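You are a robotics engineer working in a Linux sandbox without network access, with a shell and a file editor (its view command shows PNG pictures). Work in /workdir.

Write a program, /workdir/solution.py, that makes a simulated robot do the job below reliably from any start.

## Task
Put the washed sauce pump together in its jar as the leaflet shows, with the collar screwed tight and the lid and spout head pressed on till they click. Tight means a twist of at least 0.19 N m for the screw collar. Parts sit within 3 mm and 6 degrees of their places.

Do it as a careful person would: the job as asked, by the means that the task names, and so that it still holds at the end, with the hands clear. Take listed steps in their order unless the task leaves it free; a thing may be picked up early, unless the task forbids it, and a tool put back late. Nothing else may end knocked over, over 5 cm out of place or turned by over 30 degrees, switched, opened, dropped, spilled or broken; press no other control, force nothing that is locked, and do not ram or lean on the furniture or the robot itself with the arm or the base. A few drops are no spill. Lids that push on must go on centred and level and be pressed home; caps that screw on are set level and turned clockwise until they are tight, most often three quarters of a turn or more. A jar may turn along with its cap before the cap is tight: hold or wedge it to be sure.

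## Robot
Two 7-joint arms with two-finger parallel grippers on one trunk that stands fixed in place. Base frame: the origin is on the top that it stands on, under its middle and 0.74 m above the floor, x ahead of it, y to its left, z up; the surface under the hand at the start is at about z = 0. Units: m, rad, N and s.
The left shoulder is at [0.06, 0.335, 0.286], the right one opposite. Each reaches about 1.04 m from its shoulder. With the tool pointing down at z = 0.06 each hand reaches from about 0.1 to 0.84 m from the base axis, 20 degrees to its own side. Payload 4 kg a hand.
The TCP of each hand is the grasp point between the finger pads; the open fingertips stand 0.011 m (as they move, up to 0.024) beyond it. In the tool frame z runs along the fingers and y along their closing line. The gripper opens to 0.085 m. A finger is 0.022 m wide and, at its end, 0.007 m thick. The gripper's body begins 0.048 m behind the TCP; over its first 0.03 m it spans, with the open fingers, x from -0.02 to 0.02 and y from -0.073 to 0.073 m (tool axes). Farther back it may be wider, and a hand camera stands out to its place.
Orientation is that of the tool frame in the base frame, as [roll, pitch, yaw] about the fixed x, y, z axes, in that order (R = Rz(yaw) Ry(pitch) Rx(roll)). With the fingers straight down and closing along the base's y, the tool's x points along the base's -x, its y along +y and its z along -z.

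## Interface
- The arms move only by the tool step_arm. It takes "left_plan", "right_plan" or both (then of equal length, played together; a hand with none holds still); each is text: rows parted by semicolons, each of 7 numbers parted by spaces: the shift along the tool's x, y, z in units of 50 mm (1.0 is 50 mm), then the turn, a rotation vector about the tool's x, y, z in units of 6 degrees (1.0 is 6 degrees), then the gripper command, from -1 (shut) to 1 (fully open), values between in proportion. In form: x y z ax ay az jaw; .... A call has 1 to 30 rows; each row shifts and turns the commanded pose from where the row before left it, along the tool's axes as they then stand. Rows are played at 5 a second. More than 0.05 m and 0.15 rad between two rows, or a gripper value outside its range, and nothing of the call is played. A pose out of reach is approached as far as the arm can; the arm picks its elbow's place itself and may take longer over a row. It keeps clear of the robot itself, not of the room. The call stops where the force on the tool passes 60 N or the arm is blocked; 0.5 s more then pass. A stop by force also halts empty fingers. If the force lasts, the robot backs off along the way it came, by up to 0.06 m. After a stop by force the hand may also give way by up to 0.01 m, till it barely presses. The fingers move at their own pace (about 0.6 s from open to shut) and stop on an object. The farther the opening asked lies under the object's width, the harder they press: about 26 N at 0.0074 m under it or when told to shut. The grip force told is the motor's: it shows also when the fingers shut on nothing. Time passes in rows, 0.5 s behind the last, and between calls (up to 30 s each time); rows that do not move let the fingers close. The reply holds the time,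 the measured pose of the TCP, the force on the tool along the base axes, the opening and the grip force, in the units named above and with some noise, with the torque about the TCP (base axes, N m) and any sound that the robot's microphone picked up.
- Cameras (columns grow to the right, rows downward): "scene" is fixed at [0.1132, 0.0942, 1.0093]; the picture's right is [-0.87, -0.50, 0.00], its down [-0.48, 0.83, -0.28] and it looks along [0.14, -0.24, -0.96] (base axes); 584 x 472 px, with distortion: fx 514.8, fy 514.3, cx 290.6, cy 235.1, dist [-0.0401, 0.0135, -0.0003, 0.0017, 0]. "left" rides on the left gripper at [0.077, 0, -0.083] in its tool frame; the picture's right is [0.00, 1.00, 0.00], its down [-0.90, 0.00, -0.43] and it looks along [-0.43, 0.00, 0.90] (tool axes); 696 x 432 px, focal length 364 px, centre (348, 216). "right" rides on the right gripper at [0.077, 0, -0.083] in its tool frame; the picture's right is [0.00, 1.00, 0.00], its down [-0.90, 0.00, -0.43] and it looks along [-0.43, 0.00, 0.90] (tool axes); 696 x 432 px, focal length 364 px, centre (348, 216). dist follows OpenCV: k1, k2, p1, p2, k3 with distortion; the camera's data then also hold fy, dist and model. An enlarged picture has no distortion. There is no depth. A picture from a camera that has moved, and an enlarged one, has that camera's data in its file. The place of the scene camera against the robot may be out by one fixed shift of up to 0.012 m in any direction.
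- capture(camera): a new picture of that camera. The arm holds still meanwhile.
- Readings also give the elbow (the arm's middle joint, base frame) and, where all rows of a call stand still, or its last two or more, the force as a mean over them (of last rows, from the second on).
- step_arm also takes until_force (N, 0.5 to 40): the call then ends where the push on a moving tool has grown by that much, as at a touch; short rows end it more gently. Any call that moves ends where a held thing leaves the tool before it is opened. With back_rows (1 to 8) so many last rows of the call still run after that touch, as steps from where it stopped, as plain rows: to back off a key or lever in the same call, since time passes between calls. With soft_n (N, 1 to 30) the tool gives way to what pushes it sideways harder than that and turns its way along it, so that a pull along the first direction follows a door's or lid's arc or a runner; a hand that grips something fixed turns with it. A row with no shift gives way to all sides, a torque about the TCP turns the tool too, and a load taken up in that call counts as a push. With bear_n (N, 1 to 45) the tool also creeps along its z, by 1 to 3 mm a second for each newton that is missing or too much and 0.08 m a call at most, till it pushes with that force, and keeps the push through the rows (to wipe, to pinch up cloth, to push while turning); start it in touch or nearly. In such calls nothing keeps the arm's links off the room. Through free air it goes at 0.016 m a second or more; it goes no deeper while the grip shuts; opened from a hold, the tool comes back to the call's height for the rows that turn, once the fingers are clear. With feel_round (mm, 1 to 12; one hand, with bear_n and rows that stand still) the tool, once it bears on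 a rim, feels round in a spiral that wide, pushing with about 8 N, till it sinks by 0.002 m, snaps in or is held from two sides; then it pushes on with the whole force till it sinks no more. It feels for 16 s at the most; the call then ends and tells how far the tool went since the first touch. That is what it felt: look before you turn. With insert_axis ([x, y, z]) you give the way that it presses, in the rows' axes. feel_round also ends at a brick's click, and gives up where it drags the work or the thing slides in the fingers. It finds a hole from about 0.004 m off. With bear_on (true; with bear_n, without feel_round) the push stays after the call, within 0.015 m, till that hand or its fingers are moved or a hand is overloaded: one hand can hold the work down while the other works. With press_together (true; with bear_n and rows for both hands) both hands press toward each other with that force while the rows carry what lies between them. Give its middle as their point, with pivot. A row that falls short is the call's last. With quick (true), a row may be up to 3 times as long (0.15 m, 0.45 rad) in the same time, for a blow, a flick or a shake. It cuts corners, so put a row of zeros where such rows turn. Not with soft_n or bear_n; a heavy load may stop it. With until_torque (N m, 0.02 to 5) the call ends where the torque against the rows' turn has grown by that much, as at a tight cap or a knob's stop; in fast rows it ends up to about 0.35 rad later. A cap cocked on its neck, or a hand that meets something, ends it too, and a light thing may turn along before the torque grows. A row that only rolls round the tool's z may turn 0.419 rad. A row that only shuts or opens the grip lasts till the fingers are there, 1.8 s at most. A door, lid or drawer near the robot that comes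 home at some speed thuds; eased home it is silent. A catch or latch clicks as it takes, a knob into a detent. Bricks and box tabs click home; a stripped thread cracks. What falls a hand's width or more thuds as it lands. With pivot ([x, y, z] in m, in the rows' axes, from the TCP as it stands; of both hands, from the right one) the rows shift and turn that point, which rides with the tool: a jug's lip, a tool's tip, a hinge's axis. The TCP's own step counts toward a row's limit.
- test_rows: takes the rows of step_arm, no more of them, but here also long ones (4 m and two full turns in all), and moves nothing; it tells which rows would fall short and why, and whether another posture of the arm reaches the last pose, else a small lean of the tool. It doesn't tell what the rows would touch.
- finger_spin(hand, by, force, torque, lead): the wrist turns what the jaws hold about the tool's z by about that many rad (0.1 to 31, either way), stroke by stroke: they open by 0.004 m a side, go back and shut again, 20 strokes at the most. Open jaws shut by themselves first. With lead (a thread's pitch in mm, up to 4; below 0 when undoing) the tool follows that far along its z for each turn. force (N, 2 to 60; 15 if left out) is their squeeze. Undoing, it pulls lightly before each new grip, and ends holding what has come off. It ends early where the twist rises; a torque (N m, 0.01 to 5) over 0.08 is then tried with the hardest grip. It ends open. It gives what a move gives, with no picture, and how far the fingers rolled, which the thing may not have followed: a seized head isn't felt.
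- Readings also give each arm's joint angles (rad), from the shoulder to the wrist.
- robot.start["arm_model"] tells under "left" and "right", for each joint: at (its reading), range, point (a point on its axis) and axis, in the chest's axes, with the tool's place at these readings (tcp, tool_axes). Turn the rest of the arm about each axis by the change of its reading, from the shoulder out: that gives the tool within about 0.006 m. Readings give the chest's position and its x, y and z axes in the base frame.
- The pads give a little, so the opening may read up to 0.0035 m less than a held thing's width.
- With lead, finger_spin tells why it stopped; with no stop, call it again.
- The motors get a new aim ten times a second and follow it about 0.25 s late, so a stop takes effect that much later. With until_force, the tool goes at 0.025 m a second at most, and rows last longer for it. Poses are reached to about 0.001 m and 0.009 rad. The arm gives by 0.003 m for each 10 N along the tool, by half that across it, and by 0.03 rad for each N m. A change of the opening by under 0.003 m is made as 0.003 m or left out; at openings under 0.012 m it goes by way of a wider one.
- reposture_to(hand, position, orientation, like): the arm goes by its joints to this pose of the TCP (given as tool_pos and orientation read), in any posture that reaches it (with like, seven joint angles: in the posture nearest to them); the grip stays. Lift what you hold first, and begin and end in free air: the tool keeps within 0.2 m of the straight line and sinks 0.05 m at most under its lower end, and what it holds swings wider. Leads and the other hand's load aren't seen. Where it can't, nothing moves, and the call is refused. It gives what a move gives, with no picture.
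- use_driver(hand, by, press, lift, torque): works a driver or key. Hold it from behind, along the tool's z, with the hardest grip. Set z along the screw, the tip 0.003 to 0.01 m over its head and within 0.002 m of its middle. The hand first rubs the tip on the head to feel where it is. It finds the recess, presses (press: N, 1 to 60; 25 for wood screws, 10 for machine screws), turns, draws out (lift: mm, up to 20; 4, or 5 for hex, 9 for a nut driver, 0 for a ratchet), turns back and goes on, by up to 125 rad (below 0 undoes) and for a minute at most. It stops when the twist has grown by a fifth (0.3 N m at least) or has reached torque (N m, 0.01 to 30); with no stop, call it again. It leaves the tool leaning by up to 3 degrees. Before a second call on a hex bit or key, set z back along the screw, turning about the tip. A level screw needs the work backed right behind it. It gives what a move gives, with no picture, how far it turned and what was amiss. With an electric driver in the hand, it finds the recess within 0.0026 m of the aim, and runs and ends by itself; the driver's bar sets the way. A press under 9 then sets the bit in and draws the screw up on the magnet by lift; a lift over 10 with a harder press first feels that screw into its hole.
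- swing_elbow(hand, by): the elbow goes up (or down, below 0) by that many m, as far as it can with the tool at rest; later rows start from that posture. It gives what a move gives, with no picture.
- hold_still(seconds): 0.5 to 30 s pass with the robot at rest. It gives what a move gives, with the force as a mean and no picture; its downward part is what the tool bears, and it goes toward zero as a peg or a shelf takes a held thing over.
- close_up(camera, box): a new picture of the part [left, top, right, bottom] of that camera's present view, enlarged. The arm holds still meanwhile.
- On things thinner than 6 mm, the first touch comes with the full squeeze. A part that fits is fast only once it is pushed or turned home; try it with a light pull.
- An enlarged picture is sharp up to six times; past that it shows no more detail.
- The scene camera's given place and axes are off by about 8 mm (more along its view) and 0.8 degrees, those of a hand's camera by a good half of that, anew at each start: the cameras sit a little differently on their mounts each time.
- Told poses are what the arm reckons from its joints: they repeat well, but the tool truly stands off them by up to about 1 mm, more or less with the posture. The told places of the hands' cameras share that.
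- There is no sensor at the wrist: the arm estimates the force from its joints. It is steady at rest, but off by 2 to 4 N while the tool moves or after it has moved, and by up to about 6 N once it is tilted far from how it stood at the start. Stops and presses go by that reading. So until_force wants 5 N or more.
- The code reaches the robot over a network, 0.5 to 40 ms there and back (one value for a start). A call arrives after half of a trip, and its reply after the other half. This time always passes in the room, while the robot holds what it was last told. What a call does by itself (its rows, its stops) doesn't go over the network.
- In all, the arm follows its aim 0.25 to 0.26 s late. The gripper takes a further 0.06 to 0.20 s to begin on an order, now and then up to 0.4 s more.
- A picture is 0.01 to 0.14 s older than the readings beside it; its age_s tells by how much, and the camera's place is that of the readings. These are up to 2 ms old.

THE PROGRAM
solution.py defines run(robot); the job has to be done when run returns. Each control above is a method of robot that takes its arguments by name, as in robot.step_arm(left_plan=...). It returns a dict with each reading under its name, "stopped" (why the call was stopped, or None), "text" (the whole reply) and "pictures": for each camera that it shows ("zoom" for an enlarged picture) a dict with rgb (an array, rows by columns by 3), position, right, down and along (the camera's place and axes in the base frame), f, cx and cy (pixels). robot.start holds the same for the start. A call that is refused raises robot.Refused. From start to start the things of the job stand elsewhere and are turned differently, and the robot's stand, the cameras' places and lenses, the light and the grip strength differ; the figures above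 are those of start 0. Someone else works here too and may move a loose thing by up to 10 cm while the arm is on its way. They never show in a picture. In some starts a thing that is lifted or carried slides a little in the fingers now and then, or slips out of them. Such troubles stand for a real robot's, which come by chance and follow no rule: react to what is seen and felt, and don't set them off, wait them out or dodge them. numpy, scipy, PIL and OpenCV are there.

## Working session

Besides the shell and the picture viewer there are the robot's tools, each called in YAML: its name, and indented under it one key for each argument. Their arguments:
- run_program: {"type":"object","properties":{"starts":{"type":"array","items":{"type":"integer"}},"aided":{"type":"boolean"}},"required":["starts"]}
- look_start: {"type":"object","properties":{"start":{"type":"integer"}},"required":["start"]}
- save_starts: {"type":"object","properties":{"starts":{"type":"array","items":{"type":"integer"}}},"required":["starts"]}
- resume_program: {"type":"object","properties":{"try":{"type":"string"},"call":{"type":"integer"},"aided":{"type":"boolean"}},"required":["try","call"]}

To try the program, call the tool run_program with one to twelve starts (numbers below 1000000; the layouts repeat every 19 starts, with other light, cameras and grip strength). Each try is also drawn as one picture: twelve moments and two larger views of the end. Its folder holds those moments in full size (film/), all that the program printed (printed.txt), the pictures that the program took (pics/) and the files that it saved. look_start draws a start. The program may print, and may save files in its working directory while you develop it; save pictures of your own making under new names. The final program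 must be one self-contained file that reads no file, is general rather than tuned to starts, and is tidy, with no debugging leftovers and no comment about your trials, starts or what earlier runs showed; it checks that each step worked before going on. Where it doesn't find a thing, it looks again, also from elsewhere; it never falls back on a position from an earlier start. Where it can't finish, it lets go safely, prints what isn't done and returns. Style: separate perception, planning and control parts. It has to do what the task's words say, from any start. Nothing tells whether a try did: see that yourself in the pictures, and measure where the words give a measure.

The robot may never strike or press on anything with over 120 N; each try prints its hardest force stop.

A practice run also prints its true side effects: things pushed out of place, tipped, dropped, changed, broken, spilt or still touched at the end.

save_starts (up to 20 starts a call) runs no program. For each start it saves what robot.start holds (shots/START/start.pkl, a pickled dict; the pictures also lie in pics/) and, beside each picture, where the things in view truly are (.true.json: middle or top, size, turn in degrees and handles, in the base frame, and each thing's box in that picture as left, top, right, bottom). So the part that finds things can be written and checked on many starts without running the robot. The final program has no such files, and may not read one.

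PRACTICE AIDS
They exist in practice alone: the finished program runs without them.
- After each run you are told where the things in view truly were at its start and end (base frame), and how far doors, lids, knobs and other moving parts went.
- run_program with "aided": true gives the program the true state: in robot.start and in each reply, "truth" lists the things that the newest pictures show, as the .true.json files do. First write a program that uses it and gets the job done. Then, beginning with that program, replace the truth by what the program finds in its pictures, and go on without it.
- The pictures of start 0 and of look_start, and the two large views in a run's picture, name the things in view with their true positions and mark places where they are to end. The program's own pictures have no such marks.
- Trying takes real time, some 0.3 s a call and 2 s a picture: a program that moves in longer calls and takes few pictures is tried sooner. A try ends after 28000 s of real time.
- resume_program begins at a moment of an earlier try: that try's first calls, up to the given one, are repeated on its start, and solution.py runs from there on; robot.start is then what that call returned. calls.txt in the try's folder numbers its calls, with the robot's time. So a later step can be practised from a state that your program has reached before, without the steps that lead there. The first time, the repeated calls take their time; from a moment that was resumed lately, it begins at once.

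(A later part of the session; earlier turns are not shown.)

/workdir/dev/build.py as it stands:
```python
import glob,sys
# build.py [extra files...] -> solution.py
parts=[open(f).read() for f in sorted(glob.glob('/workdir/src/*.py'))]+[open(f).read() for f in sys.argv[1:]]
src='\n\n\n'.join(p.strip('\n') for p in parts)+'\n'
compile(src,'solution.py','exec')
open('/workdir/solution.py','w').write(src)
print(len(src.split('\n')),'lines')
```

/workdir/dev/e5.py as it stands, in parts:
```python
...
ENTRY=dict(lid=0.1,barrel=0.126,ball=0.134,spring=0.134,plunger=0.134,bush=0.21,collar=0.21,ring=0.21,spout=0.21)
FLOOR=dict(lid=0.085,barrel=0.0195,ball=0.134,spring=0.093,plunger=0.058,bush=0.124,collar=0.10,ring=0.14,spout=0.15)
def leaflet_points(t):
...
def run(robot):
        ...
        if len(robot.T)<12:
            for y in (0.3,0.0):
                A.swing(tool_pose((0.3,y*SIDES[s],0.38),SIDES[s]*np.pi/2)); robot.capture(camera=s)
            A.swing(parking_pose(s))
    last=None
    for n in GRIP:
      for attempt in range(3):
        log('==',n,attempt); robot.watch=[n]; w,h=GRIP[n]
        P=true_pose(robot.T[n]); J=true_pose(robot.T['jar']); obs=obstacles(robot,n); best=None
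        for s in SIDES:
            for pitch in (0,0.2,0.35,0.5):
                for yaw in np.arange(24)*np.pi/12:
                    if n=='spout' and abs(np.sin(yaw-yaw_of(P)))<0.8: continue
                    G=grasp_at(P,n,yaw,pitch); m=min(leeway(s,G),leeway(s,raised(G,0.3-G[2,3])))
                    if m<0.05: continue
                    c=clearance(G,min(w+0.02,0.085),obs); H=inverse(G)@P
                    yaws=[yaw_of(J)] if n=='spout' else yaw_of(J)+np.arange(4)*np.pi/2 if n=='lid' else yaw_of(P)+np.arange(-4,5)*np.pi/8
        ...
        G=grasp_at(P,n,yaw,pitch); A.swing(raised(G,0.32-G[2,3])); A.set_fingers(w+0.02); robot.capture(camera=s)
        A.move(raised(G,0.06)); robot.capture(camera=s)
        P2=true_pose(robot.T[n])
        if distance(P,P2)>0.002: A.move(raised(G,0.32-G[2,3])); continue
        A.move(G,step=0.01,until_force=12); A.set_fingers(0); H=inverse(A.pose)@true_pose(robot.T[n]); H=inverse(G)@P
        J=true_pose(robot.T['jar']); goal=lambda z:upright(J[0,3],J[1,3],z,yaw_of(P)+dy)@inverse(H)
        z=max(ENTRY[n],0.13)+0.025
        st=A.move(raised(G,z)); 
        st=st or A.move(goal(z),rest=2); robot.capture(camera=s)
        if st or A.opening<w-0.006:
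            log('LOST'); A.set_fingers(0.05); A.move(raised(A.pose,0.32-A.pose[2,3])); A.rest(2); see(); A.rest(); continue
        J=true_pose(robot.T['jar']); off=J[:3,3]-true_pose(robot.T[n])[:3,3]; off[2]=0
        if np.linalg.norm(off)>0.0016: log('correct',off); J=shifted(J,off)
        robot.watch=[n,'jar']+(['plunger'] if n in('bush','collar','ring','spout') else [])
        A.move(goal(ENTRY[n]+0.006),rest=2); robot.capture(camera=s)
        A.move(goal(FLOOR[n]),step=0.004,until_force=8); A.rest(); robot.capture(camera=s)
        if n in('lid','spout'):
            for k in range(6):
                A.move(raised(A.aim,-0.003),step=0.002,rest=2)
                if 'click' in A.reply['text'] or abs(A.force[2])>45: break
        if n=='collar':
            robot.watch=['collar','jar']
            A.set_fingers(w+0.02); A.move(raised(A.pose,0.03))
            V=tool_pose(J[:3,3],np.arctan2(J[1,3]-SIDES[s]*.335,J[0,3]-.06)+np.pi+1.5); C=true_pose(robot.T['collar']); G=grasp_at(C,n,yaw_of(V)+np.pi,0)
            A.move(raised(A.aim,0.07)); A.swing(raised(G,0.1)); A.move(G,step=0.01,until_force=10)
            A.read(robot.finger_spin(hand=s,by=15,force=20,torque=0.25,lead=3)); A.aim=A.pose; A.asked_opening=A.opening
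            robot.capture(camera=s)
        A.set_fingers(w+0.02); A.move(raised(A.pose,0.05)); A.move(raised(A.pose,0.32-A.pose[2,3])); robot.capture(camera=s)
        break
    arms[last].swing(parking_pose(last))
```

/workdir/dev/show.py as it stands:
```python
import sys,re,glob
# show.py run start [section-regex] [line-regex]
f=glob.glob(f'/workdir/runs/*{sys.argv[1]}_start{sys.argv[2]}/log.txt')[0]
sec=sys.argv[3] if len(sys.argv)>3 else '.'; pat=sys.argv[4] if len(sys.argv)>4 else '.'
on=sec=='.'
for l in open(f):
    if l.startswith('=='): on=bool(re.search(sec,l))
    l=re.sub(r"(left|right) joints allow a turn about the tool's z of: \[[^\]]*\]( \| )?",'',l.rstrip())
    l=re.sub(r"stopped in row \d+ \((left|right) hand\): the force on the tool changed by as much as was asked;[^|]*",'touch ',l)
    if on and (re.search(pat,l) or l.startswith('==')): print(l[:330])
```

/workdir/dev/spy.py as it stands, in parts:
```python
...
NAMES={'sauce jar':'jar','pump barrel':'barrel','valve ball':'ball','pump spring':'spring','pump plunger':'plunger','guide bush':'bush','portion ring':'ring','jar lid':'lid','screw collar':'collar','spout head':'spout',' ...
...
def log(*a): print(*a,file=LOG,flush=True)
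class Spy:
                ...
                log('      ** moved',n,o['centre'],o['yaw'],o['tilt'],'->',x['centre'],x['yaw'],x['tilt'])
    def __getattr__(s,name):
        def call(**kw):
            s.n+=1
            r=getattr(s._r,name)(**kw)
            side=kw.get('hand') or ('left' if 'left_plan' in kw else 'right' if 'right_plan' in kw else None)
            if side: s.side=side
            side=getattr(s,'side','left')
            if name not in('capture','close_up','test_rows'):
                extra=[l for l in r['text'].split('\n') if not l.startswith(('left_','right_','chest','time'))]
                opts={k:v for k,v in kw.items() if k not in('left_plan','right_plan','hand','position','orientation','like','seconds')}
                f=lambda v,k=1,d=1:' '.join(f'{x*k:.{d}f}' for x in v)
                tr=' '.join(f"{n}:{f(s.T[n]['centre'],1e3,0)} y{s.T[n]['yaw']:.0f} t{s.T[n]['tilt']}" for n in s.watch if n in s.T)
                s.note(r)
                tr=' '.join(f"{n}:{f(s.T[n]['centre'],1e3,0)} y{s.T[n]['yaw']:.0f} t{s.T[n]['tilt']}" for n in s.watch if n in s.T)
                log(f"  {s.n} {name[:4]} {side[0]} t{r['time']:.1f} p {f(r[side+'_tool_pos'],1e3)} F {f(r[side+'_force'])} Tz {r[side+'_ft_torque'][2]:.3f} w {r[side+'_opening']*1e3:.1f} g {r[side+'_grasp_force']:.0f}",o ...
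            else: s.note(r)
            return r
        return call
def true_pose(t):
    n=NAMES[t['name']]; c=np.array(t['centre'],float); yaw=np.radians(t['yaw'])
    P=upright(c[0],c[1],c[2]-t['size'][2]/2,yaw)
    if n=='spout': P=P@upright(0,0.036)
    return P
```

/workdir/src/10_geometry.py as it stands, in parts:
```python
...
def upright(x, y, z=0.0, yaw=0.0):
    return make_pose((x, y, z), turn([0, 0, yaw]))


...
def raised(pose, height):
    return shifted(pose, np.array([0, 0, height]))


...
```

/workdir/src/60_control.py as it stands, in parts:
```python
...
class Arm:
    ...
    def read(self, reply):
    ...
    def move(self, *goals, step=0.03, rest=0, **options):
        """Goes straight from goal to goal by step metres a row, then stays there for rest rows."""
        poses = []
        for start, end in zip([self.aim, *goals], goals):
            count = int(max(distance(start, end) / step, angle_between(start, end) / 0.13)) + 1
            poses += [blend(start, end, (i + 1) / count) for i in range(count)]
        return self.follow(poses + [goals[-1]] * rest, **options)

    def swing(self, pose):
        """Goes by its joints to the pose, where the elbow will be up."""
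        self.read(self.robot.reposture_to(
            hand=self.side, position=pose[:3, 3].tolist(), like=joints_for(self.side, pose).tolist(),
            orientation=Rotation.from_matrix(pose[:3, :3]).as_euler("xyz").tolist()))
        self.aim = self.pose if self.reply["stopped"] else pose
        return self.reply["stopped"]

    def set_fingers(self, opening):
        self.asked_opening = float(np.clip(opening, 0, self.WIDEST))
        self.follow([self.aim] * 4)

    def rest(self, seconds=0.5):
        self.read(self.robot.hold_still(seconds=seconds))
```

```bash
cd /workdir && python3 - <<'E'
s=open('dev/e5.py').read()
s=s.replace("""        P=true_pose(robot.T[n]); J=""","""        if robot.T[n]['tilt']>20 and n!='ball': log('TOPPLED',robot.T[n]); return
        P=true_pose(robot.T[n]); J=""")
s=s.replace("""        st=st or A.move(goal(z),rest=2); robot.capture(camera=s)
        if st or A.opening<w-0.006:
            log('LOST');""","""        st=st or (A.swing(goal(z+0.03)) if abs(dy)>0.9 else None) or A.move(goal(z),rest=2); robot.capture(camera=s)
        if A.opening<w-0.006:
            log('LOST'); robot.capture(camera=s); A.rest(1); A.rest(1);""")
s=s.replace("""            A.read(robot.finger_spin(hand=s,by=15,force=20,torque=0.25,lead=3)); A.aim=A.pose; A.asked_opening=A.opening
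""","""            for k in range(3):
                A.read(robot.finger_spin(hand=s,by=20,force=20,torque=0.25,lead=3)); A.aim=A.pose; A.asked_opening=A.opening
                if 'stop' in A.reply['text'] or 'twist' in A.reply['text']: break
            A.swing(A.pose) if False else None
            A.move(A.aim@upright(0,0,0,-0.5)); A.move(A.aim@upright(0,0,0,0.05)); A.rest(1)
            A.set_fingers(0); A.rest(1)
            for k in range(8):
                A.move(A.aim@upright(0,0,0,0.015),rest=3)
""")
s=s.replace("if 'click' in A.reply['text'] or abs(A.force[2])>45: break","if 'snap' in A.reply['text'] or abs(A.force[2])>45: break")
s=s.replace("A.move(raised(A.aim,-0.003),step=0.002,rest=2)","A.move(raised(A.aim,-0.002),step=0.002,rest=2)").replace("for k in range(6):","for k in range(14):")
s=s.replace("FLOOR=dict(lid=0.085,barrel=0.0195","FLOOR=dict(lid=0.085,barrel=0.0205")
open('dev/e5.py','w').write(s)
s=open('dev/spy.py').read()
s=s.replace("""            side=kw.get('hand')""","""            if s.watch and name in('step_arm','reposture_to'): s.inhand(r)
            side=kw.get('hand')""")
s=s.replace("    def __getattr__","""    def inhand(s,r):
        n=s.watch[0]; t=r.get('truth'); side=getattr(s,'side','left')
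        if t is None: return
        if isinstance(t,dict): t=t.get('things',t)
        t=[x for x in t if NAMES[x['name']]==n]
        if not t: return
        t=t[0]; o=s.T.get(n)
        if r[side+'_grasp_force']>5 and r[side+'_opening']>0.004:
            R=Rotation.from_euler('xyz',r[side+'_orientation']).as_matrix(); h=R.T@(np.array(t['centre'])-r[side+'_tool_pos'])*1e3
            if getattr(s,'h',None) is not None and (np.linalg.norm(h-s.h[0])>1.9 or (abs(t['tilt']-s.h[1])>1 and n!='ball')): log('      ** slid',n,np.round(h-s.h[0],1),'tilt',s.h[1],t['tilt'],'Fz',r[side+'_force'][2],'z',r[side+'_tool_pos'][2]); s.h=None
            if getattr(s,'h',None) is None: s.h=(h,t['tilt'])
        else:
            s.h=None
            if o and np.linalg.norm(np.subtract(o['centre'],t['centre'])[:2])>0.0025: log('      ** shifted',n,o['centre'],o['yaw'],'->',t['centre'],t['yaw'],t['tilt'],'tool',r[side+'_tool_pos'])
    def __getattr__""")
s=s.replace("s.t=0","s.t=0; s.h=None")
open('dev/spy.py','w').write(s)
E
python3 dev/build.py dev/spy.py dev/e5.py
```

```text
736 lines
```

run_program:
  starts: [0,1,2,4,5,6,7,8,9,10,11,13]
  aided: true

```text
start 0: the program ran to its end; ended at 443 s after 221 calls; force stops 0; side effects: none; picture: runs/009_start0/film.png
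truly, at the start (base frame, m): sauce jar middle [0.41, -0.096, 0.05], turned -88.0 degrees; pump barrel middle [0.349, -0.364, 0.061], turned -33.0 degrees; valve ball middle [0.395, 0.048, 0.009], turned 100.0 degrees; pump spring middle [0.468, -0.237, 0.029], turned -12.0 degrees; pump plunger middle [0.18, -0.252, 0.048], turned 142.0 degrees; guide bush middle [0.191, -0.399, 0.009], turned 133.0 degrees; portion ring middle [0.222, -0.081, 0.008], turned -18.0 degrees; jar lid middle [0.241, 0.066, 0.017], turned -13.0 degrees; screw collar middle [0.415, 0.256, 0.018], turned -153.0 degrees; spout head middle [0.417, 0.107, 0.016], turned -77.0 degrees; ball rest middle [0.309, -0.235, 0.01], turned -90.0 degrees; leaflet middle [0.677, -0.12, 0.133], turned -88.0 degrees
truly, at the end (base frame, m): sauce jar middle [0.41, -0.096, 0.05], turned -88.0 degrees; portion ring middle [0.41, -0.097, 0.158], turned -17.0 degrees; jar lid middle [0.41, -0.096, 0.109], turned 2.0 degrees; screw collar middle [0.41, -0.096, 0.132], turned -154.0 degrees; spout head middle [0.374, -0.098, 0.196], turned -87.0 degrees; ball rest middle [0.309, -0.235, 0.01], turned -90.0 degrees

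start 1: the program ran to its end; ended at 458 s after 230 calls; force stops 0; side effects: none; picture: runs/009_start1/film.png
truly, at the start (base frame, m): sauce jar middle [0.277, 0.047, 0.05], turned 79.0 degrees; pump barrel middle [0.333, -0.242, 0.061], turned -131.0 degrees; valve ball middle [0.544, -0.025, 0.009], turned -121.0 degrees; pump spring middle [0.45, -0.048, 0.029], turned -52.0 degrees; pump plunger middle [0.504, -0.132, 0.048], turned 45.0 degrees; guide bush middle [0.434, -0.154, 0.009], turned 100.0 degrees; jar lid middle [0.306, 0.237, 0.017], turned 160.0 degrees; screw collar middle [0.477, 0.02, 0.018], turned 110.0 degrees; spout head middle [0.482, 0.333, 0.016], turned -177.0 degrees; ball rest middle [0.309, -0.135, 0.01], turned -90.0 degrees; leaflet middle [0.675, 0.035, 0.133], turned -89.0 degrees
truly, at the end (base frame, m): sauce jar middle [0.277, 0.047, 0.05], turned 80.0 degrees; portion ring middle [0.277, 0.047, 0.158], turned 120.0 degrees; jar lid middle [0.277, 0.047, 0.109], turned 169.0 degrees; screw collar middle [0.277, 0.047, 0.132], turned 107.0 degrees; spout head middle [0.311, 0.04, 0.198], turned 80.0 degrees

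start 2: the program ran to its end; ended at 415 s after 214 calls; force stops 0; side effects: none; picture: runs/009_start2/film.png
truly, at the start (base frame, m): sauce jar middle [0.368, 0.01, 0.05], turned 172.0 degrees; pump barrel middle [0.377, 0.154, 0.061], turned -26.0 degrees; valve ball middle [0.414, -0.35, 0.009], turned 172.0 degrees; pump spring middle [0.186, -0.04, 0.029], turned 101.0 degrees; pump plunger middle [0.516, -0.112, 0.048], turned 108.0 degrees; guide bush middle [0.381, -0.146, 0.009], turned 136.0 degrees; portion ring middle [0.331, -0.381, 0.008], turned 178.0 degrees; jar lid middle [0.188, 0.2, 0.017], turned -117.0 degrees; screw collar middle [0.361, 0.281, 0.018], turned -106.0 degrees; spout head middle [0.296, 0.43, 0.016], turned 149.0 degrees; ball rest middle [0.309, -0.135, 0.01], turned -90.0 degrees; leaflet middle [0.67, 0.066, 0.133], turned -94.0 degrees
truly, at the end (base frame, m): sauce jar middle [0.368, 0.01, 0.05], turned 172.0 degrees; valve ball middle [0.783, 0.378, 0.009], turned 163.0 degrees; portion ring middle [0.368, 0.009, 0.16], turned 161.0 degrees; jar lid middle [0.368, 0.01, 0.11], turned -97.0 degrees; screw collar middle [0.368, 0.01, 0.133], turned -105.0 degrees; spout head middle [0.37, 0.046, 0.194], turned 176.0 degrees

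start 4: the program ran to its end; ended at 419 s after 210 calls; force stops 0; side effects: none; picture: runs/009_start4/film.png
truly, at the start (base frame, m): sauce jar middle [0.362, 0.089, 0.05], turned 86.0 degrees; pump barrel middle [0.417, -0.105, 0.061], turned 143.0 degrees; valve ball middle [0.291, -0.237, 0.009], turned 178.0 degrees; pump spring middle [0.542, -0.015, 0.029], turned -106.0 degrees; pump plunger middle [0.494, -0.191, 0.048], turned 116.0 degrees; guide bush middle [0.128, -0.061, 0.009], turned 56.0 degrees; portion ring middle [0.393, -0.307, 0.008], turned -178.0 degrees; jar lid middle [0.226, 0.257, 0.017], turned 179.0 degrees; screw collar middle [0.356, 0.32, 0.018], turned 156.0 degrees; spout head middle [0.473, 0.472, 0.016], turned 80.0 degrees; leaflet middle [0.673, 0.103, 0.133], turned -91.0 degrees; ball rest middle [0.309, -0.035, 0.01], turned -90.0 degrees
truly, at the end (base frame, m): sauce jar middle [0.362, 0.089, 0.05], turned 86.0 degrees; portion ring middle [0.362, 0.089, 0.158], turned -178.0 degrees; jar lid middle [0.362, 0.089, 0.109], turned 176.0 degrees; screw collar middle [0.362, 0.089, 0.132], turned 158.0 degrees; spout head middle [0.398, 0.086, 0.196], turned 85.0 degrees

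start 5: the program ran to its end; ended at 480 s after 253 calls; force stops 0; side effects: none; picture: runs/009_start5/film.png
truly, at the start (base frame, m): sauce jar middle [0.332, 0.124, 0.05], turned -13.0 degrees; pump barrel middle [0.331, -0.139, 0.061], turned 112.0 degrees; valve ball middle [0.45, -0.239, 0.009], turned 40.0 degrees; pump spring middle [0.425, -0.159, 0.029], turned 99.0 degrees; pump plunger middle [0.18, -0.231, 0.048], turned 165.0 degrees; guide bush middle [0.172, -0.111, 0.009], turned -38.0 degrees; portion ring middle [0.478, -0.032, 0.008], turned -111.0 degrees; jar lid middle [0.339, 0.335, 0.017], turned -101.0 degrees; screw collar middle [0.483, 0.326, 0.018], turned -43.0 degrees; spout head middle [0.162, 0.226, 0.016], turned -173.0 degrees; leaflet middle [0.656, 0.098, 0.133], turned -88.0 degrees; ball rest middle [0.309, -0.035, 0.01], turned -90.0 degrees
truly, at the end (base frame, m): sauce jar middle [0.332, 0.124, 0.05], turned -13.0 degrees; pump barrel middle [0.218, 0.239, 0.018], turned -174.0 degrees; valve ball middle [0.286, 0.514, 0.009], turned -140.0 degrees; portion ring middle [0.332, 0.124, 0.158], turned -123.0 degrees; jar lid middle [0.332, 0.124, 0.109], turned -103.0 degrees; screw collar middle [0.332, 0.124, 0.132], turned -44.0 degrees; spout head middle [0.326, 0.089, 0.182], turned -15.0 degrees

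start 6: the program ran to its end; ended at 450 s after 227 calls; force stops 0; side effects: none; picture: runs/009_start6/film.png
truly, at the start (base frame, m): sauce jar middle [0.221, 0.073, 0.05], turned -6.0 degrees; pump barrel middle [0.396, -0.321, 0.061], turned -28.0 degrees; valve ball middle [0.399, -0.071, 0.009], turned 8.0 degrees; pump spring middle [0.465, -0.177, 0.029], turned -58.0 degrees; pump plunger middle [0.352, -0.064, 0.048], turned -80.0 degrees; guide bush middle [0.345, -0.135, 0.009], turned -79.0 degrees; portion ring middle [0.482, -0.051, 0.008], turned 156.0 degrees; jar lid middle [0.3, 0.242, 0.017], turned 177.0 degrees; screw collar middle [0.473, 0.224, 0.018], turned -179.0 degrees; spout head middle [0.391, 0.099, 0.016], turned -38.0 degrees; ball rest middle [0.259, -0.085, 0.01], turned -90.0 degrees; leaflet middle [0.638, 0.055, 0.133], turned -90.0 degrees
truly, at the end (base frame, m): sauce jar middle [0.221, 0.073, 0.05], turned -6.0 degrees; portion ring middle [0.221, 0.072, 0.158], turned 154.0 degrees; jar lid middle [0.221, 0.073, 0.109], turned 173.0 degrees; screw collar middle [0.221, 0.073, 0.132], turned -179.0 degrees; spout head middle [0.218, 0.037, 0.196], turned -5.0 degrees

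start 7: the program ran to its end; ended at 437 s after 217 calls; force stops 0; side effects: none; picture: runs/009_start7/film.png
truly, at the start (base frame, m): sauce jar middle [0.299, -0.049, 0.05], turned -101.0 degrees; pump barrel middle [0.434, -0.183, 0.061], turned 80.0 degrees; valve ball middle [0.229, -0.302, 0.009], turned -110.0 degrees; pump spring middle [0.152, 0.062, 0.029], turned -114.0 degrees; pump plunger middle [0.157, -0.131, 0.048], turned -173.0 degrees; guide bush middle [0.325, -0.334, 0.009], turned -25.0 degrees; portion ring middle [0.407, -0.298, 0.008], turned 130.0 degrees; jar lid middle [0.24, 0.162, 0.017], turned 176.0 degrees; screw collar middle [0.449, -0.03, 0.018], turned -127.0 degrees; spout head middle [0.397, 0.23, 0.016], turned 118.0 degrees; leaflet middle [0.628, 0.006, 0.133], turned -91.0 degrees
truly, at the end (base frame, m): sauce jar middle [0.299, -0.049, 0.05], turned -101.0 degrees; portion ring middle [0.3, -0.049, 0.158], turned 131.0 degrees; jar lid middle [0.299, -0.049, 0.109], turned 169.0 degrees; screw collar middle [0.299, -0.049, 0.132], turned -126.0 degrees; spout head middle [0.264, -0.042, 0.195], turned -101.0 degrees

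start 8: the program ran to its end; ended at 418 s after 211 calls; force stops 0; side effects: none; picture: runs/009_start8/film.png
truly, at the start (base frame, m): sauce jar middle [0.282, -0.002, 0.05], turned 83.0 degrees; pump barrel middle [0.436, -0.042, 0.061], turned -120.0 degrees; valve ball middle [0.289, -0.427, 0.009], turned 63.0 degrees; pump spring middle [0.295, -0.272, 0.029], turned 148.0 degrees; pump plunger middle [0.422, -0.211, 0.048], turned -95.0 degrees; guide bush middle [0.348, -0.326, 0.009], turned -176.0 degrees; portion ring middle [0.264, -0.407, 0.008], turned 144.0 degrees; jar lid middle [0.226, 0.219, 0.017], turned -126.0 degrees; screw collar middle [0.195, 0.371, 0.018], turned 125.0 degrees; spout head middle [0.433, 0.358, 0.016], turned 68.0 degrees; leaflet middle [0.682, -0.039, 0.133], turned -89.0 degrees; ball rest middle [0.309, -0.135, 0.01], turned -90.0 degrees
truly, at the end (base frame, m): sauce jar middle [0.282, -0.002, 0.05], turned 83.0 degrees; portion ring middle [0.282, -0.002, 0.158], turned 144.0 degrees; jar lid middle [0.282, -0.002, 0.109], turned -97.0 degrees; screw collar middle [0.282, -0.002, 0.132], turned 126.0 degrees; spout head middle [0.318, -0.006, 0.196], turned 83.0 degrees

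start 9: the program ran to its end; ended at 425 s after 213 calls; force stops 0; side effects: none; picture: runs/009_start9/film.png
truly, at the start (base frame, m): sauce jar middle [0.385, 0.001, 0.05], turned 169.0 degrees; pump barrel middle [0.353, -0.241, 0.061], turned 26.0 degrees; valve ball middle [0.331, -0.374, 0.009], turned 11.0 degrees; pump spring middle [0.211, 0.016, 0.029], turned 122.0 degrees; pump plunger middle [0.092, -0.217, 0.048], turned -110.0 degrees; portion ring middle [0.142, 0.007, 0.008], turned -94.0 degrees; jar lid middle [0.189, 0.147, 0.017], turned 14.0 degrees; screw collar middle [0.387, 0.265, 0.018], turned 0.0 degrees; spout head middle [0.485, 0.375, 0.016], turned -119.0 degrees; leaflet middle [0.622, 0.04, 0.133], turned -88.0 degrees; ball rest middle [0.259, -0.135, 0.01], turned -90.0 degrees
truly, at the end (base frame, m): sauce jar middle [0.385, 0.0, 0.05], turned 169.0 degrees; portion ring middle [0.385, 0.0, 0.158], turned -95.0 degrees; jar lid middle [0.385, 0.0, 0.109], turned -11.0 degrees; screw collar middle [0.385, 0.0, 0.132], turned 1.0 degrees; spout head middle [0.392, 0.035, 0.195], turned 168.0 degrees

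start 10: the program ran to its end; ended at 425 s after 217 calls; force stops 0; side effects: none; picture: runs/009_start10/film.png
truly, at the start (base frame, m): sauce jar middle [0.243, -0.022, 0.05], turned 73.0 degrees; pump barrel middle [0.169, -0.374, 0.061], turned 64.0 degrees; valve ball middle [0.376, -0.434, 0.009], turned -53.0 degrees; pump spring middle [0.444, -0.336, 0.029], turned -146.0 degrees; pump plunger middle [0.383, -0.151, 0.048], turned 95.0 degrees; guide bush middle [0.274, -0.261, 0.009], turned 124.0 degrees; portion ring middle [0.319, -0.182, 0.008], turned -81.0 degrees; jar lid middle [0.127, 0.172, 0.017], turned 110.0 degrees; screw collar middle [0.214, 0.315, 0.018], turned -163.0 degrees; spout head middle [0.392, 0.115, 0.016], turned 83.0 degrees; leaflet middle [0.592, -0.021, 0.133], turned -84.0 degrees; ball rest middle [0.259, -0.185, 0.01], turned -90.0 degrees
truly, at the end (base frame, m): sauce jar middle [0.243, -0.022, 0.05], turned 73.0 degrees; valve ball middle [0.281, 0.313, 0.009], turned -65.0 degrees; pump spring middle [0.274, -0.131, 0.013], turned 75.0 degrees; pump plunger middle [0.243, -0.022, 0.089], turned 102.0 degrees; guide bush middle [0.242, -0.022, 0.138], turned 123.0 degrees; portion ring middle [0.241, -0.027, 0.16], turned -80.0 degrees; jar lid middle [0.243, -0.022, 0.11], turned 73.0 degrees; screw collar middle [0.243, -0.022, 0.133], turned -159.0 degrees; spout head middle [0.34, -0.101, 0.013], turned -67.0 degrees

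start 11: the program ran to its end; ended at 462 s after 242 calls; force stops 0; side effects: none; picture: runs/009_start11/film.png
truly, at the start (base frame, m): sauce jar middle [0.205, 0.094, 0.05], turned 9.0 degrees; pump barrel middle [0.326, -0.196, 0.061], turned -163.0 degrees; valve ball middle [0.425, -0.14, 0.009], turned -142.0 degrees; pump spring middle [0.095, -0.201, 0.029], turned -164.0 degrees; pump plunger middle [0.4, -0.204, 0.048], turned -77.0 degrees; guide bush middle [0.396, -0.052, 0.009], turned -80.0 degrees; portion ring middle [0.467, 0.027, 0.008], turned 123.0 degrees; jar lid middle [0.243, 0.316, 0.017], turned 160.0 degrees; screw collar middle [0.437, 0.205, 0.018], turned 78.0 degrees; spout head middle [0.38, 0.081, 0.016], turned -33.0 degrees; leaflet middle [0.638, 0.055, 0.133], turned -90.0 degrees; ball rest middle [0.259, -0.085, 0.01], turned -90.0 degrees
truly, at the end (base frame, m): sauce jar middle [0.205, 0.094, 0.05], turned 9.0 degrees; portion ring middle [0.205, 0.094, 0.158], turned 122.0 degrees; jar lid middle [0.205, 0.094, 0.109], turned -170.0 degrees; screw collar middle [0.205, 0.094, 0.132], turned 82.0 degrees; spout head middle [0.21, 0.058, 0.196], turned 9.0 degrees

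start 13: the program ran to its end; ended at 461 s after 232 calls; force stops 0; side effects: none; picture: runs/009_start13/film.png
truly, at the start (base frame, m): sauce jar middle [0.421, 0.108, 0.05], turned -24.0 degrees; pump barrel middle [0.545, -0.114, 0.061], turned 156.0 degrees; valve ball middle [0.511, 0.245, 0.009], turned 27.0 degrees; pump spring middle [0.232, 0.082, 0.029], turned 15.0 degrees; pump plunger middle [0.53, -0.181, 0.048], turned -174.0 degrees; guide bush middle [0.202, -0.192, 0.009], turned 73.0 degrees; portion ring middle [0.395, -0.182, 0.008], turned -153.0 degrees; jar lid middle [0.345, 0.299, 0.017], turned -87.0 degrees; screw collar middle [0.211, 0.404, 0.018], turned -10.0 degrees; spout head middle [0.399, 0.436, 0.016], turned -132.0 degrees; leaflet middle [0.651, 0.202, 0.133], turned -86.0 degrees; ball rest middle [0.309, -0.035, 0.01], turned -90.0 degrees
truly, at the end (base frame, m): sauce jar middle [0.422, 0.108, 0.05], turned -24.0 degrees; portion ring middle [0.422, 0.108, 0.158], turned -154.0 degrees; jar lid middle [0.422, 0.108, 0.109], turned -114.0 degrees; screw collar middle [0.422, 0.108, 0.132], turned -8.0 degrees; spout head middle [0.407, 0.075, 0.196], turned -24.0 degrees
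```

```bash
cd /workdir && for s in 0 1 2 4 5 6 7 8 9 10 11 13; do echo "#### $s"; python3 dev/show.py 009 $s . '\*\* (slid|shifted)|LOST|TOPP|correct|left the|fell short|out of reach' | awk '/^==/{h=$2$3;next}{print h,$0}' | sed -e 's/   */ /g' -e 's/stopped in row.*left the tool.*/LEFT/' -e 's/F [-0-9. ]* Tz [-0-9.]*//' | cut -c1-150; done; python3 dev/show.py 009 0 collar 'fing|step.*jar:[^p]*$' | cut -c1-260 | tail -16
```

```text
#### 0
ring0 ** shifted ring [0.22, -0.082, 0.008] -18.0 -> [0.186, -0.124, 0.008] -16.0 0 tool [0.2218, -0.0807, 0.3195]
#### 1
ring0 ** shifted ring [0.342, -0.367, 0.244] 117.0 -> [0.313, -0.232, 0.008] 120.0 1 tool [0.3117, -0.1745, 0.2622]
ring0 174 step r t379.5 p 311.7 -174.5 262.2  w 0.0 g 21 ring:313 -232 8 y120 t1 STOP LEFT
ring0 LOST
#### 2
ball0 correct [-0.002 0.001 0. ]
ball0 ** shifted ball [0.368, 0.002, 0.147] 172.0 -> [0.372, -0.002, 0.13] -178.0 27 tool [0.3678, -0.0015, 0.1627]
ball0 ** shifted ball [0.372, -0.002, 0.13] -178.0 -> [0.421, 0.062, 0.116] -79.0 64 tool [0.368, 0.0023, 0.2144]
ball0 ** shifted ball [0.421, 0.062, 0.116] -79.0 -> [0.624, 0.7, 0.009] -91.0 52 tool [0.3676, 0.0044, 0.3214]
spout0 ** slid spout [-0.2 -2.4 1.7] tilt 0 3 Fz -1.9 z 0.2718
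spout0 ** slid spout [-0.5 -0.8 4.8] tilt 3 9 Fz -1.4 z 0.2715
spout0 ** slid spout [-0.2 0.1 -1.5] tilt 9 7 Fz 20.1 z 0.218
#### 4
#### 5
ball0 correct [0.002 0.001 0. ]
spout0 192 step l t397.6 p 165.8 185.7 94.2  w 0.0 g 21 spout:165 228 16 y180 t0 STOP LEFT
spout0 LOST
spout1 ** shifted spout [0.167, 0.229, 0.017] 178.0 -> [0.16, 0.228, 0.016] -166.0 0 tool [0.1637, 0.1872, 0.0992]
spout1 209 step l t418.6 p 163.7 187.2 99.2  w 0.0 g 18 spout:160 228 16 y-166 t0 STOP LEFT
spout1 LOST
spout2 ** slid spout [ -4.2 -0.4 -10.8] tilt 0 0 Fz 18.6 z 0.1915
spout2 ** slid spout [-1.5 -0.1 -4. ] tilt 0 0 Fz 17.2 z 0.1872
#### 6
bush0 ** shifted bush [0.345, -0.135, 0.009] -79.0 -> [0.413, -0.115, 0.009] -78.0 0 tool [0.3448, -0.1353, 0.0317]
bush0 LOST
#### 7
#### 8
#### 9
plunger0 ** slid plunger [-1.7 0.6 -1.3] tilt 0 0 Fz 2.7 z 0.264
#### 10
ball0 ** shifted ball [0.238, -0.032, 0.147] -53.0 -> [0.219, -0.033, 0.134] 83.0 89 tool [0.2381, -0.0319, 0.164]
ball0 ** shifted ball [0.219, -0.033, 0.134] 83.0 -> [0.214, 0.104, 0.013] 161.0 77 tool [0.2407, -0.0276, 0.2132]
ball0 ** shifted ball [0.214, 0.104, 0.013] 161.0 -> [0.265, 0.304, 0.009] -138.0 77 tool [0.2407, -0.0274, 0.3205]
spring0 ** slid spring [-5.1 0.5 -0.8] tilt 0 15 Fz 1.6 z 0.2264
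spring0 correct [0.004 0.005 0. ]
spring0 ** slid spring [-1.3 0. -1.6] tilt 15 20 Fz 21.0 z 0.2148
spring0 ** shifted spring [0.24, -0.025, 0.18] -151.0 -> [0.274, -0.131, 0.013] 75.0 90 tool [0.2437, -0.0182, 0.2158]
bush0 correct [-0.001 -0.002 0. ]
spout0 ** shifted spout [0.279, -0.035, 0.183] 74.0 -> [0.337, -0.102, 0.015] -77.0 89 tool [0.2442, -0.0246, 0.2022]
spout0 ** shifted spout [0.337, -0.102, 0.015] -77.0 -> [0.34, -0.101, 0.013] -67.0 90 tool [0.2439, -0.0229, 0.2288]
#### 11
spring0 ** slid spring [3. 1.1 7.2] tilt 0 2 Fz 0.3 z 0.2287
spout0 ** shifted spout [0.38, 0.081, 0.016] -34.0 -> [0.36, 0.088, 0.016] -38.0 0 tool [0.4, 0.1116, 0.2259]
spout0 190 step l t389.7 p 400.0 111.6 225.9  w 0.0 g 25 spout:360 88 16 y-38 t0 STOP LEFT
spout0 LOST
spout1 ** shifted spout [0.36, 0.089, 0.016] -38.0 -> [0.444, 0.185, 0.016] -58.0 0 tool [0.3818, 0.1173, 0.226]
spout1 207 step l t411.4 p 381.8 117.3 226.0  w 0.0 g 22 spout:444 185 16 y-58 t0 STOP LEFT
spout1 LOST
#### 13
ring0 correct [0.001 0.002 0. ]
spout0 ** shifted spout [0.398, 0.436, 0.251] -131.0 -> [0.381, 0.314, 0.017] -84.0 1 tool [0.4485, 0.3024, 0.2788]
spout0 196 repo l t412.1 p 448.5 302.4 278.8  w 0.0 g 26 spout:381 314 17 y-84 t1 STOP stopped (left hand): the held thing left the tool; the commande
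spout0 LOST
  148 fing l t311.0 p 411.0 -96.3 146.6 F 0.0 0.5 -1.7 Tz 0.110 w 71.5 g 0 {'by': 20, 'force': 20, 'torque': 0.25, 'lead': 3} collar:410 -96 133 y-73 t0 jar:410 -96 50 y-88 t0  fingers rolled: 17.453 | strokes: 6
  149 fing l t334.7 p 410.5 -96.1 146.4 F -0.7 -0.3 0.5 Tz -0.160 w 71.2 g 0 {'by': 20, 'force': 20, 'torque': 0.25, 'lead': 3} collar:410 -96 132 y-153 t0 jar:410 -96 50 y-88 t0 STOP the twist at the wrist rose to the torque asked for fingers rolled: 1.222 | 
  150 step l t336.0 p 410.8 -96.5 146.7 F -0.2 -1.3 -0.6 Tz -0.140 w 71.2 g 0  collar:410 -96 132 y-153 t0 jar:410 -96 50 y-88 t0  
  151 step l t336.8 p 410.4 -96.8 147.0 F 0.3 -1.4 -0.5 Tz -0.120 w 71.2 g 0  collar:410 -96 132 y-153 t0 jar:410 -96 50 y-88 t0  
  153 step l t340.1 p 410.4 -96.8 147.1 F 0.0 -0.9 2.1 Tz -0.110 w 57.2 g 26  collar:410 -96 132 y-153 t0 jar:410 -96 50 y-88 t0  
  155 step l t342.9 p 410.4 -96.8 147.1 F -0.3 -1.0 2.2 Tz 0.110 w 57.2 g 26  collar:410 -96 132 y-153 t0 jar:410 -96 50 y-88 t0  
  156 step l t344.3 p 410.4 -96.8 147.1 F -0.7 0.0 2.6 Tz 0.350 w 57.2 g 25  collar:410 -96 132 y-154 t0 jar:410 -96 50 y-88 t0  
  157 step l t345.6 p 410.4 -96.8 147.1 F -1.0 -0.1 2.6 Tz 0.660 w 57.2 g 26  collar:410 -96 132 y-154 t0 jar:410 -96 50 y-88 t0  
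  158 step l t346.9 p 410.7 -96.5 147.1 F -1.6 -0.4 2.0 Tz 0.750 w 57.2 g 26  collar:410 -96 132 y-154 t0 jar:410 -96 50 y-88 t0  
  159 step l t348.3 p 410.9 -96.3 147.2 F -0.6 -0.8 2.7 Tz 0.730 w 57.2 g 26  collar:410 -96 132 y-154 t0 jar:410 -96 50 y-88 t0  
  160 step l t349.6 p 411.1 -95.9 147.2 F 0.0 0.0 -0.1 Tz 0.750 w 57.7 g 26  collar:410 -96 132 y-154 t0 jar:410 -96 50 y-88 t0  
  161 step l t351.0 p 411.4 -95.6 147.3 F 1.9 1.8 -0.5 Tz 0.720 w 57.7 g 26  collar:410 -96 132 y-154 t0 jar:410 -96 50 y-88 t0  
  162 step l t352.3 p 411.2 -95.8 147.3 F 2.2 0.6 -1.1 Tz 0.720 w 57.7 g 26  collar:410 -96 132 y-154 t0 jar:410 -96 50 y-88 t0  
  164 step l t353.9 p 410.3 -96.3 147.0 F -0.3 -0.3 -0.9 Tz -0.120 w 76.7 g 0  collar:410 -96 132 y-154 t0 jar:410 -96 50 y-88 t0  
  165 step l t354.8 p 410.3 -96.7 196.9 F -1.3 -0.5 -0.4 Tz -0.190 w 76.7 g 0  collar:410 -96 132 y-154 t0 jar:410 -96 50 y-88 t0  
  166 step l t356.4 p 410.1 -97.3 320.5 F -0.3 0.1 -1.6 Tz -0.150 w 76.7 g 0  collar:410 -96 132 y-154 t0 jar:410 -96 50 y-88 t0  
```

```bash
cd /workdir && python3 dev/show.py 009 2 'lid|barrel' 'jar:|moved' | cut -c1-200 | sed -n '2,40p'; python3 dev/show.py 009 5 'barrel' | cut -c1-200 | tail -22
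```

```text
  14 step l t40.4 p 371.2 7.3 149.1 F 1.4 0.5 -2.1 Tz 0.080 w 44.0 g 34  lid:368 11 124 y-98 t0 jar:368 10 50 y172 t0  
  16 step l t42.1 p 371.2 6.6 135.7 F 0.9 -0.8 0.5 Tz -0.020 w 44.0 g 34 {'until_force': 8} lid:368 10 110 y-98 t0 jar:368 10 50 y172 t0 STOP touch 
  17 hold l t43.2 p 371.2 6.6 135.7 F 1.0 -0.6 0.4 Tz -0.020 w 44.0 g 34  lid:368 10 110 y-98 t0 jar:368 10 50 y172 t0
  19 step l t44.5 p 371.2 6.7 135.6 F 0.7 -1.6 4.1 Tz -0.030 w 44.0 g 34  lid:368 10 110 y-98 t0 jar:368 10 50 y172 t0  
  20 step l t45.8 p 371.2 6.6 135.6 F 0.4 -1.3 6.0 Tz 0.000 w 44.0 g 34  lid:368 10 110 y-98 t0 jar:368 10 50 y172 t0  
  21 step l t47.1 p 371.2 6.6 135.5 F -0.2 -0.6 10.0 Tz 0.010 w 44.0 g 34  lid:368 10 110 y-98 t0 jar:368 10 50 y172 t0  
  22 step l t48.5 p 371.2 6.6 135.4 F -0.8 0.2 13.9 Tz 0.040 w 44.0 g 34  lid:368 10 110 y-98 t0 jar:368 10 50 y172 t0  
  23 step l t49.8 p 371.3 6.7 134.4 F -1.1 1.1 16.7 Tz 0.160 w 44.0 g 34  lid:368 10 109 y-98 t0 jar:368 10 50 y172 t0  heard: snap
  24 step l t51.9 p 371.3 6.6 134.3 F 1.2 0.0 0.4 Tz -0.080 w 64.0 g 0  lid:368 10 109 y-98 t0 jar:368 10 50 y172 t0  
  25 step l t52.8 p 370.9 7.4 179.0 F 1.1 0.0 -0.4 Tz 0.050 w 64.0 g 0  lid:368 10 109 y-98 t0 jar:368 10 50 y172 t0  
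  26 step l t54.3 p 370.8 7.5 321.1 F 1.3 0.2 -1.9 Tz 0.090 w 64.0 g 0  lid:368 10 109 y-98 t0 jar:368 10 50 y172 t0  
== barrel 0
  38 step l t69.4 p 368.3 10.7 261.9 F 0.2 0.7 -0.7 Tz 0.110 w 41.4 g 34  barrel:368 11 193 y-26 t0 jar:368 10 50 y172 t0  
  40 step l t72.2 p 368.5 9.2 227.9 F 2.2 -2.3 -0.4 Tz 0.000 w 41.4 g 34 {'until_force': 8} barrel:368 10 159 y-26 t1 jar:368 10 50 y172 t0 STOP touch 
  41 hold l t73.2 p 368.3 9.7 227.9 F 0.6 -2.6 -0.4 Tz -0.010 w 41.4 g 34  barrel:368 10 159 y-26 t1 jar:368 10 50 y172 t0
  43 step l t74.7 p 368.1 10.3 227.8 F 0.6 0.0 -0.7 Tz -0.010 w 61.4 g 0  barrel:368 10 159 y-26 t0 jar:368 10 50 y172 t0  
  44 step l t75.6 p 368.1 10.8 278.4 F 0.5 0.1 -1.9 Tz 0.030 w 61.4 g 0  barrel:368 10 159 y-26 t0 jar:368 10 50 y172 t0  
  45 step l t76.5 p 367.9 11.5 321.1 F 0.3 0.0 -0.9 Tz -0.010 w 61.4 g 0  barrel:368 10 159 y-26 t0 jar:368 10 50 y172 t0  
== barrel 0
plan (np.float64(0.04365322970296843), 'right', np.float64(4.1887902047863905), 0, np.float64(0.0), np.float64(0.03))
  27 repo l t58.7 p 329.3 460.1 360.1 F 1.4 0.5 1.1 Tz -0.050 w 64.4 g 0  barrel:331 -139 61 y112 t0
  28 repo r t63.9 p 331.2 -139.2 320.1 F 1.1 0.2 -1.0 Tz -0.060 w 85.0 g 0  barrel:331 -139 61 y112 t0
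  29 step r t65.4 p 331.2 -139.2 320.1 F 1.0 0.2 -0.8 Tz -0.050 w 62.0 g 0  barrel:331 -139 61 y112 t0  
  31 step r t66.9 p 331.2 -138.9 189.9 F -0.6 1.2 0.5 Tz 0.010 w 62.0 g 0  barrel:331 -139 61 y112 t0  
  33 step r t69.9 p 330.8 -138.9 130.1 F -0.9 1.4 0.6 Tz 0.060 w 62.0 g 0 {'until_force': 12} barrel:331 -139 61 y112 t0  
  34 step r t71.6 p 330.7 -138.9 130.3 F -1.1 1.6 0.9 Tz 0.040 w 41.7 g 26  barrel:331 -139 61 y112 t0  
  35 step r t73.3 p 330.8 -139.0 285.9 F 0.2 0.7 -1.5 Tz 0.050 w 41.7 g 26  barrel:330 -139 217 y112 t0  
  36 step r t76.1 p 332.3 124.3 284.6 F -0.1 -0.2 -1.4 Tz -0.010 w 41.3 g 26  barrel:332 125 215 y116 t0  
  38 step r t77.2 p 332.1 123.8 262.4 F 0.0 0.8 -0.9 Tz -0.010 w 41.3 g 26  barrel:331 124 193 y116 t0 jar:332 124 50 y-13 t0  
  40 step r t80.5 p 333.0 124.9 218.9 F -1.2 0.2 -0.3 Tz 0.080 w 41.0 g 26 {'until_force': 8} barrel:332 124 150 y116 t1 jar:332 124 50 y-13 t0 STOP touch 
  41 hold r t81.5 p 332.5 124.2 218.9 F 0.8 1.1 -2.5 Tz 0.120 w 41.0 g 26  barrel:332 124 150 y117 t0 jar:332 124 50 y-13 t0
  43 step r t83.1 p 332.5 124.2 218.8 F 0.1 1.4 0.0 Tz 0.060 w 62.0 g 0  barrel:332 124 150 y117 t0 jar:332 124 50 y-13 t0  
  44 step r t84.2 p 331.2 123.5 269.2 F -0.3 0.5 0.0 Tz -0.210 w 62.0 g 0  barrel:332 124 150 y117 t0 jar:332 124 50 y-13 t0  
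  45 step r t85.1 p 330.3 122.9 320.0 F -0.9 -0.3 -0.9 Tz -0.100 w 62.0 g 0  barrel:332 124 150 y117 t0 jar:332 124 50 y-13 t0  
```

```bash
cd /workdir && f() { python3 dev/show.py 009 $1 "$2" | sed -e 's/   */ /g' -e 's/stopped in row.*left the tool.*/LEFT/' -e 's/Tz [-0-9.]*//' -e 's/np.float64//g'| cut -c1-150 | sed -n "$3"; }; f 0 'ring 0' 1,9p; f 6 'bush 0' 2,10p; f 11 'spout' '2,12p;18,28p'; f 5 'spout [01]' '2,11p;18,27p'
```

```text
== spring 0
plan ((0.04014037369531437), 'right', (3.665191429188092), 0, (0.0), (0.022234838881792653))
 69 repo l t122.6 p 329.8 460.0 359.7 F 0.2 -0.7 -0.1  w 38.0 g 0 spring:468 -237 29 y-12 t0
 70 repo r t127.5 p 468.6 -236.6 320.2 F -1.9 -3.4 -0.7  w 61.6 g 0 spring:468 -237 29 y-12 t0
 71 step r t129.2 p 467.6 -237.3 319.9 F -2.5 -3.3 -0.2  w 43.7 g 0 spring:468 -237 29 y-12 t0 
 73 step r t131.2 p 467.7 -237.5 127.5 F -1.6 -1.5 -1.3  w 43.7 g 0 spring:468 -237 29 y-12 t0 
 75 step r t134.2 p 468.4 -237.2 67.1 F -2.4 -2.4 2.1  w 43.7 g 0 {'until_force': 12} spring:468 -237 29 y-12 t0 
 76 step r t135.9 p 468.5 -237.2 67.3 F -1.7 -1.7 2.4  w 24.7 g 26 spring:468 -237 29 y-12 t0 
 77 step r t137.7 p 467.9 -237.4 227.1 F -1.5 -1.8 -1.2  w 24.7 g 26 spring:467 -237 189 y-12 t0 
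plan ((0.06564811823361646), 'right', (4.1887902047863905), 0, (0.0), (0.022410109894122957))
 104 repo r t166.7 p 344.8 -135.3 319.6 F 1.3 2.2 1.5  w 32.4 g 0 bush:345 -135 9 y-79 t0
 105 step r t168.2 p 344.7 -135.2 319.7 F 1.4 2.2 1.3  w 61.6 g 0 bush:345 -135 9 y-79 t0 
 107 step r t170.3 p 344.7 -135.5 91.5 F 2.1 2.5 -0.1  w 61.6 g 0 bush:345 -135 9 y-79 t0 
 ** shifted bush [0.345, -0.135, 0.009] -79.0 -> [0.413, -0.115, 0.009] -78.0 0 tool [0.3448, -0.1353, 0.0317]
 109 step r t173.2 p 344.8 -135.3 31.7 F 1.4 1.0 1.8  w 61.6 g 0 {'until_force': 12} bush:413 -115 9 y-78 t0 
 110 step r t174.9 p 344.6 -135.4 31.5 F 1.4 1.1 1.9  w 0.0 g 29 bush:413 -115 9 y-78 t0 
 111 step r t177.2 p 344.5 -135.1 267.6 F 2.6 1.5 -1.1  w 0.0 g 30 bush:413 -115 9 y-78 t0 
 112 step r t179.9 p 220.2 72.7 265.9 F 1.7 -0.5 0.8  w 0.0 g 29 bush:413 -115 9 y-78 t0 
plan ((0.2741559357454426), 'left', (1.5707963267948966), 0, 0.7330382858376185, (0.03))
 183 repo l t379.4 p 399.8 111.4 320.0 F -1.4 -0.4 -1.5  w 48.3 g 0 spout:380 81 16 y-33 t0
 184 step l t380.9 p 399.9 111.5 320.0 F -0.9 -0.5 -2.0  w 58.4 g 0 spout:380 81 16 y-33 t0 
 186 step l t383.1 p 399.4 111.7 94.3 F 0.1 -0.8 0.3  w 58.4 g 0 spout:380 81 16 y-33 t0 
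 188 step l t386.1 p 399.4 111.3 34.5 F -0.7 -0.6 -0.3  w 58.4 g 0 {'until_force': 12} spout:380 81 16 y-33 t0 
 189 step l t387.8 p 399.8 111.4 35.5 F -0.4 -0.2 -0.5  w 37.2 g 31 spout:380 81 16 y-34 t0 
 ** shifted spout [0.38, 0.081, 0.016] -34.0 -> [0.36, 0.088, 0.016] -38.0 0 tool [0.4, 0.1116, 0.2259]
 190 step l t389.7 p 400.0 111.6 225.9 F -0.3 -0.7 0.1  w 0.0 g 25 spout:360 88 16 y-38 t0 STOP LEFT
LOST
 193 hold l t391.3 p 400.0 111.4 226.0 F -0.8 -0.8 -0.1  w 0.0 g 25 spout:360 89 16 y-38 t0
 194 hold l t392.9 p 400.0 111.4 226.0 F -0.9 -0.7 -0.3  w 0.0 g 25 spout:360 89 16 y-38 t0
plan ((0.290463682214694), 'left', (1.3089969389957472), 0, 0.8203047484373349, (0.03))
 200 repo l t401.0 p 382.3 117.2 320.3 F 0.0 0.1 -1.0  w 49.6 g 0 spout:360 89 16 y-38 t0
 201 step l t402.6 p 382.2 117.2 320.3 F 0.1 0.2 -0.9  w 58.8 g 0 spout:360 89 16 y-38 t0 
 203 step l t404.8 p 381.8 117.1 95.0 F -0.8 0.1 -0.2  w 58.8 g 0 spout:360 89 16 y-38 t0 
 205 step l t407.7 p 382.0 117.7 34.2 F 0.7 0.0 0.4  w 58.8 g 0 {'until_force': 12} spout:360 89 16 y-38 t0 
 206 step l t409.5 p 382.0 117.6 34.6 F 0.5 -0.3 0.4  w 38.0 g 30 spout:360 89 16 y-38 t0 
 ** shifted spout [0.36, 0.089, 0.016] -38.0 -> [0.444, 0.185, 0.016] -58.0 0 tool [0.3818, 0.1173, 0.226]
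 207 step l t411.4 p 381.8 117.3 226.0 F -0.5 0.1 -1.6  w 0.0 g 22 spout:444 185 16 y-58 t0 STOP LEFT
LOST
 210 hold l t413.0 p 381.9 117.2 226.0 F -0.6 0.1 -1.6  w 0.0 g 22 spout:444 185 16 y-58 t0
 211 hold l t414.5 p 382.0 117.2 226.0 F -0.3 0.1 -1.6  w 0.0 g 22 spout:444 185 16 y-58 t0
plan ((2.056773259656321), 'left', (1.5707963267948966), 0.35, 2.80998009571087, (0.015175746980030129))
 184 repo r t383.6 p 330.4 -459.9 360.0 F -0.2 0.6 -0.1  w 48.4 g 0 spout:162 226 16 y-174 t0
 185 repo l t388.7 p 165.4 184.8 320.4 F 0.6 0.5 -1.0  w 76.8 g 0 spout:162 226 16 y-174 t0
 186 step l t390.2 p 165.4 184.8 320.4 F 0.6 0.5 -1.0  w 57.7 g 0 spout:162 226 16 y-174 t0 
 188 step l t392.4 p 165.5 185.6 97.3 F -1.2 0.3 -0.9  w 57.7 g 0 spout:162 226 16 y-174 t0 
 ** moved barrel [0.211, 0.232, 0.018] 170.0 88 -> [0.209, 0.231, 0.018] 171.0 88
 190 step l t395.2 p 165.5 186.0 53.6 F -1.3 0.3 1.7  w 58.1 g 0 {'until_force': 12} spout:162 226 16 y-177 t0 STOP touch 
 ** moved barrel [0.209, 0.231, 0.018] 171.0 88 -> [0.203, 0.232, 0.019] 175.0 87
 191 step l t396.9 p 165.2 185.6 55.7 F -3.5 0.7 9.6  w 30.0 g 27 spout:164 227 16 y-179 t0 
 192 step l t397.6 p 165.8 185.7 94.2 F -0.8 0.1 0.0  w 0.0 g 21 spout:165 228 16 y180 t0 STOP LEFT
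 201 hold l t408.2 p 165.9 185.0 319.8 F -1.2 0.0 -0.7  w 49.9 g 0 spout:165 228 16 y180 t0
== spout 1
plan ((2.2048690874297243), 'left', (1.3089969389957472), 0.35, 2.91469985083053, (0.02167249213383445))
 202 repo l t409.5 p 163.3 186.7 319.6 F -0.6 -0.3 -0.4  w 49.9 g 0 spout:165 228 16 y180 t0
 203 step l t411.1 p 163.4 186.8 319.6 F -0.5 -0.3 -0.4  w 58.1 g 0 spout:165 228 16 y180 t0 
 205 step l t413.2 p 163.9 187.2 97.3 F -1.1 0.5 0.6  w 58.1 g 0 spout:165 228 16 y180 t0 
 ** moved barrel [0.203, 0.233, 0.018] 175.0 88 -> [0.196, 0.236, 0.018] -178.0 87
 207 step l t416.1 p 163.3 187.4 51.2 F -1.5 1.3 1.5  w 58.1 g 0 {'until_force': 12} spout:163 228 16 y173 t0 STOP touch 
 ** moved barrel [0.196, 0.236, 0.018] -178.0 87 -> [0.22, 0.239, 0.019] -177.0 87
 208 step l t417.9 p 163.8 187.9 51.5 F -1.3 0.6 2.8  w 35.5 g 26 spout:167 229 17 y178 t1 
```

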